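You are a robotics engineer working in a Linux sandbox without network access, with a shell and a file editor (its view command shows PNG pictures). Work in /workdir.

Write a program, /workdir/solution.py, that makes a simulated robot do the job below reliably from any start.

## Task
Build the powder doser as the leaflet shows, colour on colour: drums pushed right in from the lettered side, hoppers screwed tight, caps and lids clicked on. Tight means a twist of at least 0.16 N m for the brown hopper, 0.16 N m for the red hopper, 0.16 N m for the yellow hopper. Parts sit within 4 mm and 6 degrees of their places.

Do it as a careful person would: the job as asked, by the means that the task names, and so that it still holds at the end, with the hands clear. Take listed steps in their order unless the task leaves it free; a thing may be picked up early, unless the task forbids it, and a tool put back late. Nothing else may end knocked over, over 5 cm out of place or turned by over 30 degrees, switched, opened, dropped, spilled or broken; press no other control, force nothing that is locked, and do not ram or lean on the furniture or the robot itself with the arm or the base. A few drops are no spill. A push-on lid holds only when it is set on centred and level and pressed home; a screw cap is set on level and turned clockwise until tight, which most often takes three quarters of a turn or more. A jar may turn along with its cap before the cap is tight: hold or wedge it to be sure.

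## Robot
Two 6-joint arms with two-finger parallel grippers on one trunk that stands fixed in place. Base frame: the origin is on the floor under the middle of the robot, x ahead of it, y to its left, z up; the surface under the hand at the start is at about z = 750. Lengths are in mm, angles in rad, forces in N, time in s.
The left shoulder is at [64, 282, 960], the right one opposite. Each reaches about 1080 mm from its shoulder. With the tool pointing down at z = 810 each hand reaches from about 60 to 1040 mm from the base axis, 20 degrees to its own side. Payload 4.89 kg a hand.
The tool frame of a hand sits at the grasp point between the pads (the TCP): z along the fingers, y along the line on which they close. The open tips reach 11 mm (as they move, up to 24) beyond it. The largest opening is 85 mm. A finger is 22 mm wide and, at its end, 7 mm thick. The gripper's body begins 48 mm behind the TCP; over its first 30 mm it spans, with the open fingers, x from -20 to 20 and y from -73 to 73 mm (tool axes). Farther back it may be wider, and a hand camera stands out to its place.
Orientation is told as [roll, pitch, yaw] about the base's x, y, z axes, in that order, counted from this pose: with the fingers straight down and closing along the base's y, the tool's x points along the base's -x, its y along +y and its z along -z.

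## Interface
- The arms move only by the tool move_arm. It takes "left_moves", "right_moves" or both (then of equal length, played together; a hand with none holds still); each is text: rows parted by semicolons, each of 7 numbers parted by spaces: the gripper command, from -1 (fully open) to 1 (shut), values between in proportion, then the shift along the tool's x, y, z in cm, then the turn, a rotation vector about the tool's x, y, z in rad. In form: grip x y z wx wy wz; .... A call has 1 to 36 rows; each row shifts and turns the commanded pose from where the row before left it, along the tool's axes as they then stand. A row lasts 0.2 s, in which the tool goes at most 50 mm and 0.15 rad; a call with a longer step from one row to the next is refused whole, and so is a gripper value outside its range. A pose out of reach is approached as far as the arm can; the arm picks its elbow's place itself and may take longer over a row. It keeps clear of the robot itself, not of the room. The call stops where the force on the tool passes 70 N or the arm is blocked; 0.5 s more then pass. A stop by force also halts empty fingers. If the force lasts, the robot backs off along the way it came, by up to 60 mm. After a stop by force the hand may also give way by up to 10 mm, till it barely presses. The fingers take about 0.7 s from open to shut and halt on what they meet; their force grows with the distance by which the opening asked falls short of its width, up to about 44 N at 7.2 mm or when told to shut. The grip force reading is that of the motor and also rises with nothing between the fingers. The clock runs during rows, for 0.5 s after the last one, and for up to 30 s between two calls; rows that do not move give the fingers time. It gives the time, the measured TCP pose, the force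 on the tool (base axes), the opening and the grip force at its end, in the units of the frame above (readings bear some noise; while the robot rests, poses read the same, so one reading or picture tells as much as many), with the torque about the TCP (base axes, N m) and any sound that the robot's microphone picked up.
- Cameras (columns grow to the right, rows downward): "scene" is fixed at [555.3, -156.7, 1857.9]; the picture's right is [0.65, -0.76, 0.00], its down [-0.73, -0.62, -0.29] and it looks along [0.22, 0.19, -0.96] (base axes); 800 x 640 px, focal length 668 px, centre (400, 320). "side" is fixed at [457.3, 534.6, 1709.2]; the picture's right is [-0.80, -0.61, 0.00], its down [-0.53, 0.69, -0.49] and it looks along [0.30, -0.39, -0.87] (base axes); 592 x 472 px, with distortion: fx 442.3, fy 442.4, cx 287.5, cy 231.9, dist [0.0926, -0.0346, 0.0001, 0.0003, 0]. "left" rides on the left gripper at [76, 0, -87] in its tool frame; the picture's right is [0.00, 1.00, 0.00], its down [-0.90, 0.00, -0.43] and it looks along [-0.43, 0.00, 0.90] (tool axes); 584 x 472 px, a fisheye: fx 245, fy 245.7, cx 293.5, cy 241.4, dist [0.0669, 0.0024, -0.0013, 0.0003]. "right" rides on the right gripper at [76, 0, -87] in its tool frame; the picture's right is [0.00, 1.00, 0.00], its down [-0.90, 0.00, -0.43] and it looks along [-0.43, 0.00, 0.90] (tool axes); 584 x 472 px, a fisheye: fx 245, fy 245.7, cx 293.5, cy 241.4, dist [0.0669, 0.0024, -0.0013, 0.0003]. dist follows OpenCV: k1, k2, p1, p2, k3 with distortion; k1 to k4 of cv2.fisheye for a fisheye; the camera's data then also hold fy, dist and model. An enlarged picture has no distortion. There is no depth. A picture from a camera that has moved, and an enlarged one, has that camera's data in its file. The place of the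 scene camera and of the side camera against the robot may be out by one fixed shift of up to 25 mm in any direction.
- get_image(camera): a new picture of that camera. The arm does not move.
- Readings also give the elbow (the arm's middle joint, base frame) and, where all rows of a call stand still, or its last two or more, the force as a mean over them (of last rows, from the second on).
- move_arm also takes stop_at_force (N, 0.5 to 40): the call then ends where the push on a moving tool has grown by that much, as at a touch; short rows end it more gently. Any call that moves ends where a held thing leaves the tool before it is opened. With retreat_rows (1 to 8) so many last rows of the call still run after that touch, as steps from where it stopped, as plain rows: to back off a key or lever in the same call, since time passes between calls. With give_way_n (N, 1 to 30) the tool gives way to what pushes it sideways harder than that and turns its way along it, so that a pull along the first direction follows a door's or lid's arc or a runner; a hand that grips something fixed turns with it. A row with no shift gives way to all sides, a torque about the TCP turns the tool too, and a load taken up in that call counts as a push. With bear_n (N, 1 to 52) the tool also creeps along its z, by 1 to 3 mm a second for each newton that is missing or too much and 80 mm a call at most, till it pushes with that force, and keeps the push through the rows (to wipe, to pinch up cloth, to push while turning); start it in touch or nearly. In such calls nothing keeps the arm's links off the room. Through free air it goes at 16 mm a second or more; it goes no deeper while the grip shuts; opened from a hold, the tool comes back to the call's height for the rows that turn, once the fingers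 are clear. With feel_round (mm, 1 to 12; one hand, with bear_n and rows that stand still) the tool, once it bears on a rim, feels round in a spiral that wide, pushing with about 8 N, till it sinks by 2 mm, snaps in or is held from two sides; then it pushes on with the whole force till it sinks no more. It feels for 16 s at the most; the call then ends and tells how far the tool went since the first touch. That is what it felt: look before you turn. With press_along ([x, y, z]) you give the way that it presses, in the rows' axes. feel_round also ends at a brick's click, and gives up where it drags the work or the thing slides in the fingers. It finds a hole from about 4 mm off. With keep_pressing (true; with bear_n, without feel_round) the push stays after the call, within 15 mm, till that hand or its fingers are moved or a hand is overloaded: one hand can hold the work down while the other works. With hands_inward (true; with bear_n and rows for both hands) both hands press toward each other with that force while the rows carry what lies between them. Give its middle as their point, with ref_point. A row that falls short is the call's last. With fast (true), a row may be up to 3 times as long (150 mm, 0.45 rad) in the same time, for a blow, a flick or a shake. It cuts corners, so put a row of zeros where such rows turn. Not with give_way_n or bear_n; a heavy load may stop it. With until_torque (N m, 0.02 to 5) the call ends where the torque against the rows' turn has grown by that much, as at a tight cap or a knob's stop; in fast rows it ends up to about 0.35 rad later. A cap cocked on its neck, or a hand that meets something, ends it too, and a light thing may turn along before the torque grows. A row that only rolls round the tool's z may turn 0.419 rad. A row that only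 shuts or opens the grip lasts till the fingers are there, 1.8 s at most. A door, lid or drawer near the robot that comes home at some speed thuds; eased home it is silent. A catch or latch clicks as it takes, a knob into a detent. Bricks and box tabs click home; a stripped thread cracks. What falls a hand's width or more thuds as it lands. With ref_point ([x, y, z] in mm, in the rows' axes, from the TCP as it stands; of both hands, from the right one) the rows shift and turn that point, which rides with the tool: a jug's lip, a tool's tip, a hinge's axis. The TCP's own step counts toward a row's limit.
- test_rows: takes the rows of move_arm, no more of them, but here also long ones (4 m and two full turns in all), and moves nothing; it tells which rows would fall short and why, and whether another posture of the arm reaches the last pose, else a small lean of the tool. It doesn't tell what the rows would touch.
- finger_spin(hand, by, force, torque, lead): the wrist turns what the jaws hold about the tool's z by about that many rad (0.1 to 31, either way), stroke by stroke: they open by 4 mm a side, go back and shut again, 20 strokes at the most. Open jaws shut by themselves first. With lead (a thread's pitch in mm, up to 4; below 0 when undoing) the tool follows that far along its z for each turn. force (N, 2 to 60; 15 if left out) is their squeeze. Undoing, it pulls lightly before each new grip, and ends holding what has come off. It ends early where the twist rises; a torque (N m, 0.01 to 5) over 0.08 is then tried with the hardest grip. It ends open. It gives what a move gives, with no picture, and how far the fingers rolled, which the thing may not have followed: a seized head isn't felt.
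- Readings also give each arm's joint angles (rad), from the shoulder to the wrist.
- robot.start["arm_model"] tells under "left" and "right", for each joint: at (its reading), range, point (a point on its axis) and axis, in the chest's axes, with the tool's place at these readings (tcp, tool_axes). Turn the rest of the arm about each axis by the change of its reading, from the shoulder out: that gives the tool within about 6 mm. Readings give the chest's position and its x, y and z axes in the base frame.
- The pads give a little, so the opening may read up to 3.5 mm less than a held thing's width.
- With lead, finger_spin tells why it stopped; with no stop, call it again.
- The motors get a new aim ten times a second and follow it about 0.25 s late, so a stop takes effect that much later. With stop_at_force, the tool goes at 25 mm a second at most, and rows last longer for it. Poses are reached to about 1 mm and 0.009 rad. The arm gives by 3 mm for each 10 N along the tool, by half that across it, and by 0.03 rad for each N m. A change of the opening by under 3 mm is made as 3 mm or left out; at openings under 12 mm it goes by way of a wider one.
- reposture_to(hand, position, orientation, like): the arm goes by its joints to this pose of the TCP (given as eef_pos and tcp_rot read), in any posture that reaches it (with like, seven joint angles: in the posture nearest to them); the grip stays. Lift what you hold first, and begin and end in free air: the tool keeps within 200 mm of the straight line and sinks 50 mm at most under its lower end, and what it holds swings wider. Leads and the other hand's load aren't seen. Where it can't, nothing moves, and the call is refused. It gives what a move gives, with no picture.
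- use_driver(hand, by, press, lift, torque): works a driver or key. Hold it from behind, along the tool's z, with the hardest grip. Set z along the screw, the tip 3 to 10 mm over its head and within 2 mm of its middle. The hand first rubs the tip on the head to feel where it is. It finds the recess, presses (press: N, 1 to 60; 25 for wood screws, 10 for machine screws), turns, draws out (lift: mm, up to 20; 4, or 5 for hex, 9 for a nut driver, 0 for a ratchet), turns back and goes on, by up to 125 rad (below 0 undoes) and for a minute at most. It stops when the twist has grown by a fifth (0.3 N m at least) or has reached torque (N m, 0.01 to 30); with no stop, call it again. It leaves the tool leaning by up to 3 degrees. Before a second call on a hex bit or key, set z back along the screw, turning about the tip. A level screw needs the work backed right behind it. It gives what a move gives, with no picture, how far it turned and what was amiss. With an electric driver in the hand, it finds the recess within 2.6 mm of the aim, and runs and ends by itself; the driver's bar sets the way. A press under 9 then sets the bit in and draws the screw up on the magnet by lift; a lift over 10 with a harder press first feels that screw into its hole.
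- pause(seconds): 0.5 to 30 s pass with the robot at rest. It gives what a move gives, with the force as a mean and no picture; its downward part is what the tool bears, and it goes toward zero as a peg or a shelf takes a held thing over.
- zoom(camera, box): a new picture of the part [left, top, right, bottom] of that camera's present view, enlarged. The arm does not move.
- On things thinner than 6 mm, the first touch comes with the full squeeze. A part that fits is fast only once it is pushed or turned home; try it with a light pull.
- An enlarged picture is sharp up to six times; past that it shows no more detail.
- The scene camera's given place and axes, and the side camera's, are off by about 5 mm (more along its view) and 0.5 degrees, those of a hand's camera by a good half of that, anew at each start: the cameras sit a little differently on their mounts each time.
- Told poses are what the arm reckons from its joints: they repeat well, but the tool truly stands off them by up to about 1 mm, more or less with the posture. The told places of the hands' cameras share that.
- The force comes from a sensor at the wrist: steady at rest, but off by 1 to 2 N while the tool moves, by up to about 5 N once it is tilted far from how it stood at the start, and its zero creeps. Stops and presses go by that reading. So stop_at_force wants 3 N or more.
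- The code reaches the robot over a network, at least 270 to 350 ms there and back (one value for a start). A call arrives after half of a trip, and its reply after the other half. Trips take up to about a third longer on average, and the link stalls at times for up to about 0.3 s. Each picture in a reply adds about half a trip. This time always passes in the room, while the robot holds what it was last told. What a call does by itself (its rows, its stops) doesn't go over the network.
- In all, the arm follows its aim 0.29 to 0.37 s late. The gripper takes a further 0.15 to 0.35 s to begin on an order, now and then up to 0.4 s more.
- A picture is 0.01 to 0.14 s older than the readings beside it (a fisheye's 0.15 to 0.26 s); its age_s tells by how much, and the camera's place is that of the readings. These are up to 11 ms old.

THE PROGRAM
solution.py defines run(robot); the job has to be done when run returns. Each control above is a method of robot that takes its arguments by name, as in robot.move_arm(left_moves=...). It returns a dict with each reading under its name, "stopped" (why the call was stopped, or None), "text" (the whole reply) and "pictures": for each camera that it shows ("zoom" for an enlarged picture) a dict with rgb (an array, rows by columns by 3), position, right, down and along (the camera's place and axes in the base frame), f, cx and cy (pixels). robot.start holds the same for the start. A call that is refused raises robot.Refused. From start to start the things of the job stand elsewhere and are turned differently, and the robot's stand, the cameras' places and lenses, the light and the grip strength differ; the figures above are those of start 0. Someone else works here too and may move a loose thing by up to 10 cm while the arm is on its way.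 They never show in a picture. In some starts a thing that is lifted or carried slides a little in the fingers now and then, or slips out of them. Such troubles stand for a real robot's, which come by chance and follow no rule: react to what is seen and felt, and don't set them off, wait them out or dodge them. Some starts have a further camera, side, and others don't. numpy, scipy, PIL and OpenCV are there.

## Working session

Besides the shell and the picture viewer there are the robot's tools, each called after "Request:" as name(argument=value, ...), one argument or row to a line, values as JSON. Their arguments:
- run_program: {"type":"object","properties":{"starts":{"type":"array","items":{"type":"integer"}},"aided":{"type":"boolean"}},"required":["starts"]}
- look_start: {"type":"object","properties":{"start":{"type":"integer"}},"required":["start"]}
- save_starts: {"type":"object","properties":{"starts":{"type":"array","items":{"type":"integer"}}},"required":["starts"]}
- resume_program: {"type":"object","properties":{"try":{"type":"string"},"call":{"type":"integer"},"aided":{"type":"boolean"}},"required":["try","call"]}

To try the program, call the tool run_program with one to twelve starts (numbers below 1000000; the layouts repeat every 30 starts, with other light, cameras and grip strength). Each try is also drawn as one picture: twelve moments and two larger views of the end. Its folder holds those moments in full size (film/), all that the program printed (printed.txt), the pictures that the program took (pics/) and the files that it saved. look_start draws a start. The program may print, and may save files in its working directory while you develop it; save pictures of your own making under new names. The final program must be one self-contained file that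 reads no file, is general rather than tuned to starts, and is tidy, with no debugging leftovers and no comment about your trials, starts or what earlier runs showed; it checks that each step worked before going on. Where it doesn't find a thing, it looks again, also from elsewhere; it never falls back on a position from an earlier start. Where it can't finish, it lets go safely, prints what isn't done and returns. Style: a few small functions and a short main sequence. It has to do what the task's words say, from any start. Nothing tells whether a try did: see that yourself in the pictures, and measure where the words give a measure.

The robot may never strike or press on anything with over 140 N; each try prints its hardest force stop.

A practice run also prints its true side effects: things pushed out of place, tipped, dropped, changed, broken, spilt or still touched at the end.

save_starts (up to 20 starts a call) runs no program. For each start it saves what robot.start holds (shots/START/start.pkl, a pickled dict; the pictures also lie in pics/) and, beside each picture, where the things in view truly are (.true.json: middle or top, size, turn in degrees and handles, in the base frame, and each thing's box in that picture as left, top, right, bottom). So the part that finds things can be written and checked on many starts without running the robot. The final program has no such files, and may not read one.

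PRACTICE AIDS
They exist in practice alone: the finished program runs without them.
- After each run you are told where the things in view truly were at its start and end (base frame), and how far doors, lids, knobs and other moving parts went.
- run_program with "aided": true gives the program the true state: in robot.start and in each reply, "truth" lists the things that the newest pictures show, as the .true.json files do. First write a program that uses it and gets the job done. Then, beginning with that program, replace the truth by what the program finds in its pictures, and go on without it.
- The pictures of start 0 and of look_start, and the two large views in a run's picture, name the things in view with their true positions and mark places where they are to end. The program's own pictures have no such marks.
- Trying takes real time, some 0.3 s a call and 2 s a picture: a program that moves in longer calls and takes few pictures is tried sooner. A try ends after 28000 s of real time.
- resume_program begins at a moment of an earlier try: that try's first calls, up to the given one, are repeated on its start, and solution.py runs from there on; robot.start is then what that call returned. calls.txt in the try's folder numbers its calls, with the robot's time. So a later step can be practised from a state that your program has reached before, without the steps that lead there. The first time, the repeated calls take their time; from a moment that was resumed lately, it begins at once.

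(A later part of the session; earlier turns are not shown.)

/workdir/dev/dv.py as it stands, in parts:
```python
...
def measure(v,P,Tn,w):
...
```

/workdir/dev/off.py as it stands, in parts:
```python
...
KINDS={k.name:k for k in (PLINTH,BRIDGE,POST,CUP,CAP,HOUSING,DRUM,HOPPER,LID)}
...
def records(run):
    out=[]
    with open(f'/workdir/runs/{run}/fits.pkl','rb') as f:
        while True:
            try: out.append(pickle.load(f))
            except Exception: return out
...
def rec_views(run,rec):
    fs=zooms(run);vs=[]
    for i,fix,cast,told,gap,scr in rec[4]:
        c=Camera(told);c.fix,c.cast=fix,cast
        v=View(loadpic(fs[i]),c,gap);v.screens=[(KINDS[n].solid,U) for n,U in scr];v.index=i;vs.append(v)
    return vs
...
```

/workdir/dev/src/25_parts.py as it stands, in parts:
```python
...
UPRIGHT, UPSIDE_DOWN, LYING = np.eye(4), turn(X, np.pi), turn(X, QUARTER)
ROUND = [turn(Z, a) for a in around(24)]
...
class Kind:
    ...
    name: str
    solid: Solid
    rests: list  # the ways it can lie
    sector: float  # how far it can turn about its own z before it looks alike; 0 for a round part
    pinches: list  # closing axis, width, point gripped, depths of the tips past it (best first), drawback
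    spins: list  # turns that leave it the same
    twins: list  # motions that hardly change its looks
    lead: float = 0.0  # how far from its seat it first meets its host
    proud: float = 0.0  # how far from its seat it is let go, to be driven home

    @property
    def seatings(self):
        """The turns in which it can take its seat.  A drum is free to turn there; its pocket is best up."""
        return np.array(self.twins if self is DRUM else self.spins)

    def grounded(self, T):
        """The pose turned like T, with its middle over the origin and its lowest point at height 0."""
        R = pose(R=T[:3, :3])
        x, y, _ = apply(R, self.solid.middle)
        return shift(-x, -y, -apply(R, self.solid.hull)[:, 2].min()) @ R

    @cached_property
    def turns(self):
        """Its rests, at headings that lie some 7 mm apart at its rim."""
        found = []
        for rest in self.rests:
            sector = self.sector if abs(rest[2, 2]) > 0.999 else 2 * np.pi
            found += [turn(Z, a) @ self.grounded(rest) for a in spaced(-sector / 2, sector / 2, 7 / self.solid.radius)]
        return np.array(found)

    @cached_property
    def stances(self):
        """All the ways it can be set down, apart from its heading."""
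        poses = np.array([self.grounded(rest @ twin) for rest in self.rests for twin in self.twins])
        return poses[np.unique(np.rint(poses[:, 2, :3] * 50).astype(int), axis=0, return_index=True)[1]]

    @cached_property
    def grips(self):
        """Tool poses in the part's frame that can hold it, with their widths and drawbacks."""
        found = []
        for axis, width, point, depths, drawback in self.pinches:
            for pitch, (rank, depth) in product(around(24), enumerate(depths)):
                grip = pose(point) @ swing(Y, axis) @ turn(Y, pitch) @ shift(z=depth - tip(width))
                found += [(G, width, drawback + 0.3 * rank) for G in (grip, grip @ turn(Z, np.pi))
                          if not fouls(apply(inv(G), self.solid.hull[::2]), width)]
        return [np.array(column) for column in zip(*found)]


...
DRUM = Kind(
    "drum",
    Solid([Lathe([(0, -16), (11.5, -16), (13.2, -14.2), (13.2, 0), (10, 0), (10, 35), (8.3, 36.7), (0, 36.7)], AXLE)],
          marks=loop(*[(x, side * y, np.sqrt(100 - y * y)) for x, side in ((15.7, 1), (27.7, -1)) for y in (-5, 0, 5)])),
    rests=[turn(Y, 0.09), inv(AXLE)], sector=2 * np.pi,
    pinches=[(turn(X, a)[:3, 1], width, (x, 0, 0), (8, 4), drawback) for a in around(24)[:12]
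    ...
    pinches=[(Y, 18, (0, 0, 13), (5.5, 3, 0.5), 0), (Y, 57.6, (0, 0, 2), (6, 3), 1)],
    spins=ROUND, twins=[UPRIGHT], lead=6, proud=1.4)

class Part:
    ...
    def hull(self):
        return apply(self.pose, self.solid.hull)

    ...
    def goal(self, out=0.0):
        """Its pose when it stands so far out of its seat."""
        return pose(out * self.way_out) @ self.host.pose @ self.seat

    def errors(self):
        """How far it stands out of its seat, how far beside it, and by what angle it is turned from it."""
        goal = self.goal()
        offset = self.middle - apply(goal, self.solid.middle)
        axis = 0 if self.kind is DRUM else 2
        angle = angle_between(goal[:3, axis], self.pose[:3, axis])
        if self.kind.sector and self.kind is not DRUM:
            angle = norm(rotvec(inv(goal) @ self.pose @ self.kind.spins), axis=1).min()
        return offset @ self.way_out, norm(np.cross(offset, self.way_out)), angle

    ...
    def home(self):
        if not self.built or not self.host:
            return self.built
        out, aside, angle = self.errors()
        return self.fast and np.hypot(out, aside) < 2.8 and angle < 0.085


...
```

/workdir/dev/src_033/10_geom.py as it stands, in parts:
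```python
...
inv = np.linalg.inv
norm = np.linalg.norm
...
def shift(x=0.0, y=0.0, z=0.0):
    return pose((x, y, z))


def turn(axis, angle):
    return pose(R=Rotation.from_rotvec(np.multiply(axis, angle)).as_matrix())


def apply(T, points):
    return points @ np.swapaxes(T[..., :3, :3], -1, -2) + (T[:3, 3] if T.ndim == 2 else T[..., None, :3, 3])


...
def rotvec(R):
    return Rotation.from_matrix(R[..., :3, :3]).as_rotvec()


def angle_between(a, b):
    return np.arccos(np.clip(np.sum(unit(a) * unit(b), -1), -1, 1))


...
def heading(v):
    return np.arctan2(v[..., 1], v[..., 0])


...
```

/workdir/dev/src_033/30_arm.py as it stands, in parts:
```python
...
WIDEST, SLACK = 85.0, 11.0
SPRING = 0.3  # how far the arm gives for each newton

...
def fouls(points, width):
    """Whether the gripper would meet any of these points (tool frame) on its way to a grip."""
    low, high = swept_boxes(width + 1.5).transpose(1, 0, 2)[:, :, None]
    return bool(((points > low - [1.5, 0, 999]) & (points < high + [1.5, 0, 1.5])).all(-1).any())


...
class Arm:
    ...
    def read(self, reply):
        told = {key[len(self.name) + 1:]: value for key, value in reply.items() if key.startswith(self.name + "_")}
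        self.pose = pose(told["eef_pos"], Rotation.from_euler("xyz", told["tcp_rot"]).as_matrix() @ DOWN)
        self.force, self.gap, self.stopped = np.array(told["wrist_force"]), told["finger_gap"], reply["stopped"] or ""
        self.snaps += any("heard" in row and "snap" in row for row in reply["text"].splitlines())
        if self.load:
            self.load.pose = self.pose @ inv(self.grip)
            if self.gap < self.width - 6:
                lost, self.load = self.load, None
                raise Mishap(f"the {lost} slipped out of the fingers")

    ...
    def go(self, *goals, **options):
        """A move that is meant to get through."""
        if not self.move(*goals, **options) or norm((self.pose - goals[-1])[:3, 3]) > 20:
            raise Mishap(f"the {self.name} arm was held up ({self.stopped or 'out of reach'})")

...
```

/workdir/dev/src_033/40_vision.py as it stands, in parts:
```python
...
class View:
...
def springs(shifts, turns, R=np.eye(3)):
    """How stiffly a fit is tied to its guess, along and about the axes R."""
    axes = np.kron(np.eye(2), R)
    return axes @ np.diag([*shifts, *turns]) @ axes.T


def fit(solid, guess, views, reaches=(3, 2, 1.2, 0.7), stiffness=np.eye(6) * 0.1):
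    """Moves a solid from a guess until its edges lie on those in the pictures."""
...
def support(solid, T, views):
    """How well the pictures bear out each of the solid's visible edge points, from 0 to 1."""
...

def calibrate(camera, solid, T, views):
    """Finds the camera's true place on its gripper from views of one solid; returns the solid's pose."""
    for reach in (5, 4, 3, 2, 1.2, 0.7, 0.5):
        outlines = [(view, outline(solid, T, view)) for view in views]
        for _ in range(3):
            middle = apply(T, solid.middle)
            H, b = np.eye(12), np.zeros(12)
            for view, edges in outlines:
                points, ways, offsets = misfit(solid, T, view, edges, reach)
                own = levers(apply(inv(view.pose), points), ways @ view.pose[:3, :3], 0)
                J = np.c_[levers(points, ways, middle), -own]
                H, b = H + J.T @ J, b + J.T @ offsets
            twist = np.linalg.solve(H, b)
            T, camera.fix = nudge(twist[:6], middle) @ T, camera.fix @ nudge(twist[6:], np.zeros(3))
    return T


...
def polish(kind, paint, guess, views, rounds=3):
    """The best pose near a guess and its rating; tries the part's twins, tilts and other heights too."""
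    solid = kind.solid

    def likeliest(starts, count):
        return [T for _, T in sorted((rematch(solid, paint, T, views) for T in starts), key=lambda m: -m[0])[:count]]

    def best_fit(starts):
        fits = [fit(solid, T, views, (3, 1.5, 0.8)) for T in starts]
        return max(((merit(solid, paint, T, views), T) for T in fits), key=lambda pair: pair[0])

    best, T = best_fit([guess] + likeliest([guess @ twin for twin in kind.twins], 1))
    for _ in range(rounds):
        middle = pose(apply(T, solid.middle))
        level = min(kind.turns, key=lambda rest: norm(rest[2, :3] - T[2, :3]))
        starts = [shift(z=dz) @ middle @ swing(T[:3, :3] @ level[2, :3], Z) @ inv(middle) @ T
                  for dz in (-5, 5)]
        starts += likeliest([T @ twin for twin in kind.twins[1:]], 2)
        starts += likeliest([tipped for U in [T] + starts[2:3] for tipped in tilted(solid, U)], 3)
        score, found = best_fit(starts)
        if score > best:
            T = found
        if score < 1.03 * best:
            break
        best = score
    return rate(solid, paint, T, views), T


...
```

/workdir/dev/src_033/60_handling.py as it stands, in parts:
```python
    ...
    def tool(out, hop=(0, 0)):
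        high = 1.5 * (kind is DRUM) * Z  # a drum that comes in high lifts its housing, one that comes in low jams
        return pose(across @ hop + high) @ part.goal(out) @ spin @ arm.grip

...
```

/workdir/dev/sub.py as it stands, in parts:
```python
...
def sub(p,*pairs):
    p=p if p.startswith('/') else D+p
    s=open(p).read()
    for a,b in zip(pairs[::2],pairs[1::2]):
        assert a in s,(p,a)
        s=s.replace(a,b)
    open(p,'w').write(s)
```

View /tmp/m.png

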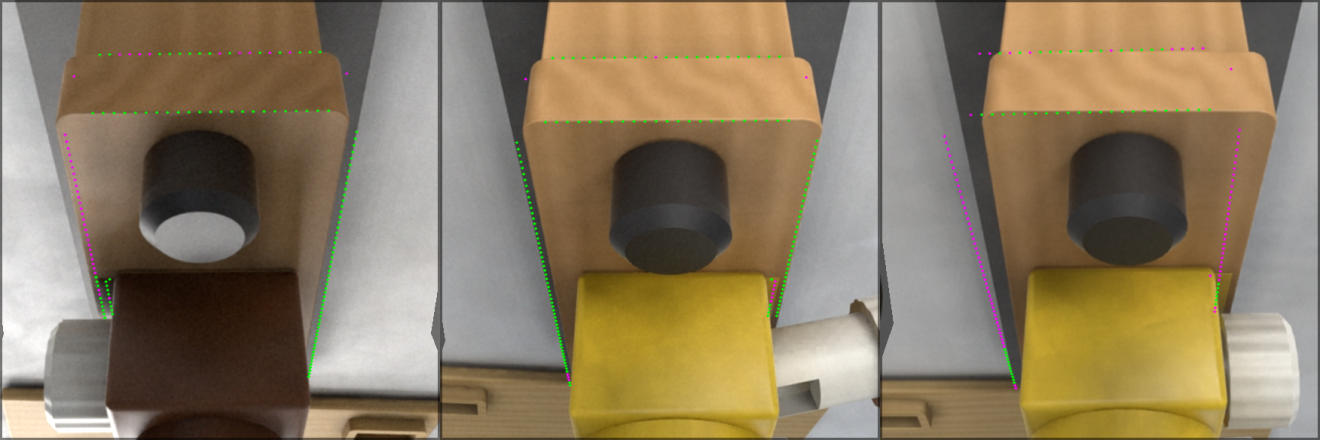

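```bash
cd /workdir; export OMP_NUM_THREADS=1
python - <<'E'
exec(open('/workdir/dev/sub.py').read())
# ---- parts
sub('25_parts.py',
'''    proud: float = 0.0  # how far from its seat it is let go, to be driven home
''','''    proud: float = 0.0  # how far from its seat it is let go, to be driven home
    brinks: tuple = ()  # ways to stand it on edge so that it settles upright when let go
''',
'''        """All the ways it can be set down, apart from its heading."""
        poses = np.array([self.grounded(rest @ twin) for rest in self.rests for twin in self.twins])
        return poses[np.unique(np.rint(poses[:, 2, :3] * 50).astype(int), axis=0, return_index=True)[1]]
''','''        """All the ways it can be set down, apart from its heading; the brinks come last."""
        poses = np.array([self.grounded(rest @ twin) for rest in self.rests for twin in self.twins])
        distinct = np.unique(np.rint(poses[:, 2, :3] * 50).astype(int), axis=0, return_index=True)[1]
        return np.array([*poses[np.sort(distinct)], *map(self.grounded, self.brinks)])

    @property
    def landings(self):
        """For each stance, the one in which it comes to rest."""
        return np.r_[np.arange(len(self.stances) - len(self.brinks)), np.zeros(len(self.brinks), int)]
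''',
'''if not fouls(apply(inv(G), self.solid.hull[::2]), width)]
''','''if not fouls(apply(inv(G), self.solid.hull[::2]), width)]
''',
'''                found += [(G, width, drawback + 0.3 * rank) for G in (grip, grip @ turn(Z, np.pi))
''','''                found += [(G, width, drawback + 0.3 * rank + self.obscurity(G)) for G in (grip, grip @ turn(Z, np.pi))
''',
'''    @cached_property
    def grips(self):''','''    def obscurity(self, grip):
        """Seen through its mouth, a glass part is hard to measure."""
        return float(bool(self.solid.glass) and angle_between(apply(grip, EYE) - self.solid.middle, Z) < 0.7)

    @cached_property
    def grips(self):''',
'spins=ROUND, twins=[UPRIGHT], lead=6, proud=1.4)','spins=ROUND, twins=[UPRIGHT], lead=6, proud=1.4, brinks=(turn(X, 1.25),))',
'''    def errors(self):''','''    @property
    def berths(self):
        """Poses that it may have in its seat or on the way in; a drum droops as it comes out."""
        if not self.built or not self.host:
            return []
        if self.kind is not DRUM:
            return [self.goal(out) for out in {0, self.kind.proud}]
        return [self.goal() @ turn(Y, -1.2 / (33.5 - out)) @ shift(x=-out) for out in range(0, 30, 4)]

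    def errors(self):''',
'''    @property
    def entered(self):''','''    @property
    def engaged(self):
        """Whether it still sticks in its seat, however little."""
        out, aside, _ = self.errors() if self.host.built else (np.inf, 0, 0)
        return -5 < out < self.kind.lead and aside < 12

    @property
    def entered(self):''',
'''        return self.fast and np.hypot(out, aside) < 2.8 and angle < 0.085
''','''        return self.fast and np.hypot(out, aside) < (2.3 if self.kind is DRUM else 3.0) and angle < 0.085

    @property
    def finished(self):
        return not self.host or (self.done and self.host.finished)
''')
# ---- arm
sub('30_arm.py',
'SPRING = 0.3 ','EYE = np.array([76.0, 0.0, -87.0])  # about where the camera rides on the gripper\nSPRING = 0.3 ',
'if self.gap < self.width - 6:','if self.gap < 4:',
'''        """A move that is meant to get through."""
''','''        """A move that is meant to get through; a short one with a load is made warily."""
        if self.load and norm((self.pose - goals[-1])[:3, 3]) < 60 and len(goals) == 1:
            options.update(stop_at_force=15)
''')
# ---- vision
sub('40_vision.py',
'''def calibrate(''','''def best_fit(solid, guesses, views, *options):
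    """The best fit from several guesses, and its support; the first guess is kept unless another is clearly better."""
    fits = [fit(solid, T, views, *options) for T in guesses]
    shares = [support(solid, T, views) for T in fits]
    merits = [share.sum() / np.sqrt(len(share)) for share in shares]
    best = np.argmax([1.07 * merits[0], *merits[1:]])
    return fits[best], shares[best].mean()


def calibrate(''',
'''    def best_fit(starts):
        fits''','''    def winner(starts):
        fits''','best, T = best_fit([guess]','best, T = winner([guess]','score, found = best_fit(starts)','score, found = winner(starts)')
E
cat > dev/t_hand.py <<'E'
exec(open('/workdir/dev/off.py').read())
SL=[shift(x,0,z) for x,z in ((0,0),(5,0),(-5,0),(0,5),(0,-5),(10,0),(-10,0),(0,10),(0,15),(0,20),(0,26),(0,32))]
SL+=[shift(z=14)@turn(Y,a)@shift(z=-14) for a in (0.15,-0.15,0.3,-0.3,0.5,-0.5)]
t0=time.time();n=0;st={}
for s in map(int,sys.argv[1:]):
    run=f'033_start{s}';L=[l for l in open(f'/workdir/runs/{run}/log.txt') if ' in hand ' in l]
    for r,l in zip([r for r in records(run) if r[0]=='hand'],L):
        v=rec_views(run,r)[0];tool=v.told@inv(v.camera.told);S=KINDS[r[1]].solid;tied=springs((0.1,3,0.1),(30,1,30),tool[:3,:3]);T=r[3];n+=1
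        for k in range(2):
            T,sup=best_fit(S,[tool@sl@inv(tool)@T for sl in SL],[v],(3,2,1.2,.7),tied)
            if sup>.6: break
        d=apply(inv(tool)@T,S.middle)-apply(inv(tool)@r[3],S.middle);a=np.degrees(rotvec(inv(tool)@T@inv(r[3])@tool))
        st.setdefault(r[1],[]).append(sup)
        if norm(d)>2 or norm(a)>4 or sup<.45: print(s,l.split()[2],r[2],r[1],'gap %.1f'%v_gap if 0 else 'gap %.1f'%r[4][0][4],'sup %.2f->%.2f'%(support(S,r[3],[v]).mean(),sup),'k',k,d.round(1),a.round(0),l.split('true-err')[-1].strip() if 'true-err' in l else '')
print('%.2f s each'%((time.time()-t0)/n));[print(k,len(x),np.percentile(x,[0,5,50]).round(2)) for k,x in st.items()]
E
(python dev/t_hand.py 1 3 0 14 8 > /tmp/h1.txt &  python dev/t_hand.py 5 9 12 19 4 > /tmp/h2.txt; wait); cat /tmp/h1.txt /tmp/h2.txt
```

```text
1 p72 beech upright gap 11.6 sup 0.52->0.67 k 0 [ 0.3  0.1 32.9] [-0.  1.  0.] [ 0.1  1.  33.4]
1 p73 beech upright gap 11.6 sup 0.39->0.42 k 1 [ 4.4 -1.   7.4] [ 0. 31. -0.] [-12.7   0.6  32. ]
1 p74 beech upright gap 11.6 sup 0.30->0.30 k 1 [ 0.  0. -0.] [ 0. -0.  0.] [-2.2  0.5 33.9]
1 p75 beech upright gap 11.9 sup 0.24->0.23 k 1 [-1.1  0.1  1.2] [-0. -0.  0.] [ 2.  -0.6 33.2]
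1 p76 beech upright gap 11.6 sup 0.24->0.25 k 1 [-0.7  0.   0.1] [-0. -1.  0.] [ 2.1  0.1 33.5]
1 p77 beech upright gap 11.6 sup 0.20->0.19 k 1 [ 0.3 -0.  -0.2] [-0.  0. -0.] [ 3.5 -0.  32.9]
1 p78 beech upright gap 11.6 sup 0.16->0.18 k 1 [0.5 0.  2.4] [ 0. 17. -0.] [ 2.9 -0.  33. ]
1 p79 beech upright gap 11.6 sup 0.16->0.21 k 1 [0.  0.  2.4] [ 0. 17.  0.] [ 2.8 -0.1 33. ]
1 p80 beech upright gap 11.6 sup 0.23->0.23 k 1 [-2.   0.1 -0.4] [ 0. -9.  0.] [ 3.  -0.2 32.7]
1 p81 beech upright gap 11.6 sup 0.24->0.25 k 1 [-0.5 -0.   0.6] [ 0. -0. -0.] [ 2.9 -0.  33. ]
1 p82 beech upright gap 11.6 sup 0.16->0.29 k 1 [-0.8  0.1  0.8] [0. 9. 0.] [ 2.8 -0.2 32.9]
1 p83 beech upright gap 11.6 sup 0.25->0.24 k 1 [-0.5  0.   0.4] [ 0. -0.  0.] [ 3.5 -0.2 33. ]
1 p84 beech upright gap 11.6 sup 0.17->0.19 k 1 [-0.5 -0.1 10.4] [-0.  0. -0.] [ 2.7 -0.2 32.9]
3 p206 red hopper gap 55.5 sup 0.45->0.85 k 0 [-1.9  0.1  5.1] [0. 1. 0.] 
3 p207 red hopper gap 55.5 sup 0.45->0.45 k 1 [-0.9 -0.3  1.1] [0. 1. 0.] 
3 p208 red hopper gap 55.5 sup 0.40->0.40 k 1 [-0.3  0.   0.4] [-0.  0. -0.] 
3 p210 red hopper gap 55.5 sup 0.41->0.44 k 1 [9.3 0.2 1.8] [0. 1. 0.] 
3 p212 red hopper gap 55.5 sup 0.41->0.41 k 1 [-0.3 -0.2  0.3] [0. 0. 0.] 
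3 p213 red hopper gap 55.5 sup 0.43->0.43 k 1 [-0.4  0.1  0.4] [-0.  0. -0.] 
3 p218 red hopper gap 56.2 sup 0.44->0.53 k 1 [-1.  -0.1 -2.8] [-0.  0. -0.] 
14 p72 beech upright gap 16.0 sup 0.61->0.60 k 1 [-1.3  0.4  1.7] [0. 1. 0.] [ 0.4  1.5 -2.2]
14 p194 red hopper gap 55.7 sup 0.47->0.71 k 0 [-2.3  0.3  1.7] [-0.  0. -0.] 
14 p195 red hopper gap 55.7 sup 0.49->0.64 k 1 [-2.3 -0.1  1.9] [-0.  1. -0.] 
14 p196 red hopper gap 55.7 sup 0.51->0.67 k 0 [-2.4 -0.   2.1] [-0.  1. -0.] 
14 p197 red hopper gap 55.7 sup 0.52->0.74 k 0 [-2.3 -0.1  2.1] [-0.  0. -0.] 
14 p198 red hopper gap 55.7 sup 0.53->0.76 k 0 [-2.5 -0.1  2.2] [-0.  1. -0.] 
14 p256 red housing gap 44.2 sup 0.38->0.40 k 1 [0.1 0.2 0.4] [0. 1. 0.] [ 3.3  1.4 -0.9]
14 p257 red housing gap 44.2 sup 0.42->0.44 k 1 [ 0.1  0.  -0.1] [ 0.  1. -0.] [ 3.5  1.5 -0.5]
8 p137 yellow housing gap 44.2 sup 0.52->0.65 k 0 [ 0.7 -0.8 -0.4] [-0. -5.  0.] [-1.8 -0.3 -1.9]
8 p138 yellow housing gap 44.2 sup 0.51->0.62 k 0 [ 0.8 -0.6 -0.8] [-0. -5.  0.] [-1.8  0.3 -1.6]
8 p206 brown hopper gap 55.7 sup 0.29->0.31 k 1 [-0.8  0.   0.9] [-0.  1.  0.] [  4.6 -10.8  25.4]
8 p208 brown hopper gap 55.7 sup 0.34->0.44 k 1 [-9.7  0.1 -0.5] [-0.  2.  0.] [-27.9  16.1   6.2]
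0.30 s each
cup 45 [0.52 0.54 0.66]
upright 37 [0.18 0.19 0.61]
bridge 12 [0.58 0.6  0.76]
cap 24 [0.59 0.6  0.65]
housing 49 [0.4  0.46 0.63]
drum 36 [0.58 0.63 0.71]
hopper 48 [0.31 0.42 0.68]
lid 22 [0.62 0.63 0.71]
5 p81 beech upright gap 16.0 sup 0.47->0.49 k 1 [ 1.3  0.1 30.3] [ 0. -1. -0.] [ 0.9  0.1 23.2]
5 p82 beech upright gap 16.0 sup 0.49->0.49 k 1 [-0.4  0.1 -4.1] [ 0.  3. -0.] [ 0.2 -0.2 22.5]
5 p83 beech upright gap 16.0 sup 0.44->0.53 k 1 [ 1.2  0.  24.1] [ 0. -2. -0.] [ 0.3  0.9 19.3]
5 p199 red hopper gap 55.9 sup 0.58->0.72 k 0 [-1.2  0.   2.2] [-0.  1.  0.] 
5 p200 red hopper gap 55.9 sup 0.63->0.76 k 0 [-1.2 -0.1  2.3] [-0.  0.  0.] 
5 p201 red hopper gap 55.9 sup 0.64->0.75 k 0 [-1.1 -0.   2.2] [0. 1. 0.] 
5 p211 brown hopper gap 56.4 sup 0.45->0.68 k 0 [-1.9 -0.1  5.5] [0. 1. 0.] [-3.   1.3  3.6]
5 p212 brown hopper gap 56.4 sup 0.43->0.63 k 0 [-2.3 -0.7  1.6] [0. 0. 0.] [-0.6  0.5  2.3]
5 p213 brown hopper gap 56.4 sup 0.52->0.67 k 0 [-2.3 -0.2  1.7] [0. 1. 0.] [-0.3  0.2  2. ]
9 p195 red hopper gap 55.5 sup 0.56->0.67 k 0 [-1.  -0.1  2.4] [-0.  0. -0.] 
9 p196 red hopper gap 55.5 sup 0.60->0.69 k 0 [-0.9 -0.   2.3] [-0. -0. -0.] 
9 p197 red hopper gap 55.5 sup 0.60->0.71 k 0 [-1.  -0.   2.6] [-0. -0. -0.] 
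9 p219 yellow hopper gap 55.5 sup 0.65->0.78 k 0 [-1.5 -0.   1.9] [-0. -0. -0.] 
9 p220 yellow hopper gap 55.5 sup 0.42->0.72 k 0 [ 0.1  0.3 -4.8] [-0. -0. -0.] 
9 p221 yellow hopper gap 55.5 sup 0.52->0.70 k 0 [ 0.9  0.  -5.4] [ 0. -2.  0.] 
19 p78 beech upright gap 15.8 sup 0.51->0.60 k 1 [-0.9  0.2  2.4] [ 0.  1. -0.] [ 0.7  2.1 -0.7]
0.26 s each
cup 46 [0.47 0.52 0.65]
upright 44 [0.49 0.54 0.67]
bridge 15 [0.66 0.66 0.73]
cap 31 [0.61 0.62 0.64]
housing 46 [0.48 0.57 0.66]
drum 59 [0.53 0.58 0.7 ]
hopper 44 [0.59 0.62 0.68]
lid 36 [0.61 0.64 0.71]
```

```bash
cd /workdir; wc -l dev/src/*; ls runs | tail -15
```

```text
   90 dev/src/10_geom.py
  175 dev/src/20_solids.py
  225 dev/src/25_parts.py
  214 dev/src/30_arm.py
  378 dev/src/40_vision.py
   43 dev/src/45_stereo.py
   74 dev/src/50_map.py
  274 dev/src/55_bench.py
  222 dev/src/60_handling.py
  126 dev/src/65_finish.py
   81 dev/src/70_task.py
   65 dev/src/90_dev.py
 1967 total
028_start0
029_start0
030_start0
031_start14
032_start14
033_start0
033_start1
033_start12
033_start14
033_start19
033_start3
033_start4
033_start5
033_start8
033_start9
```

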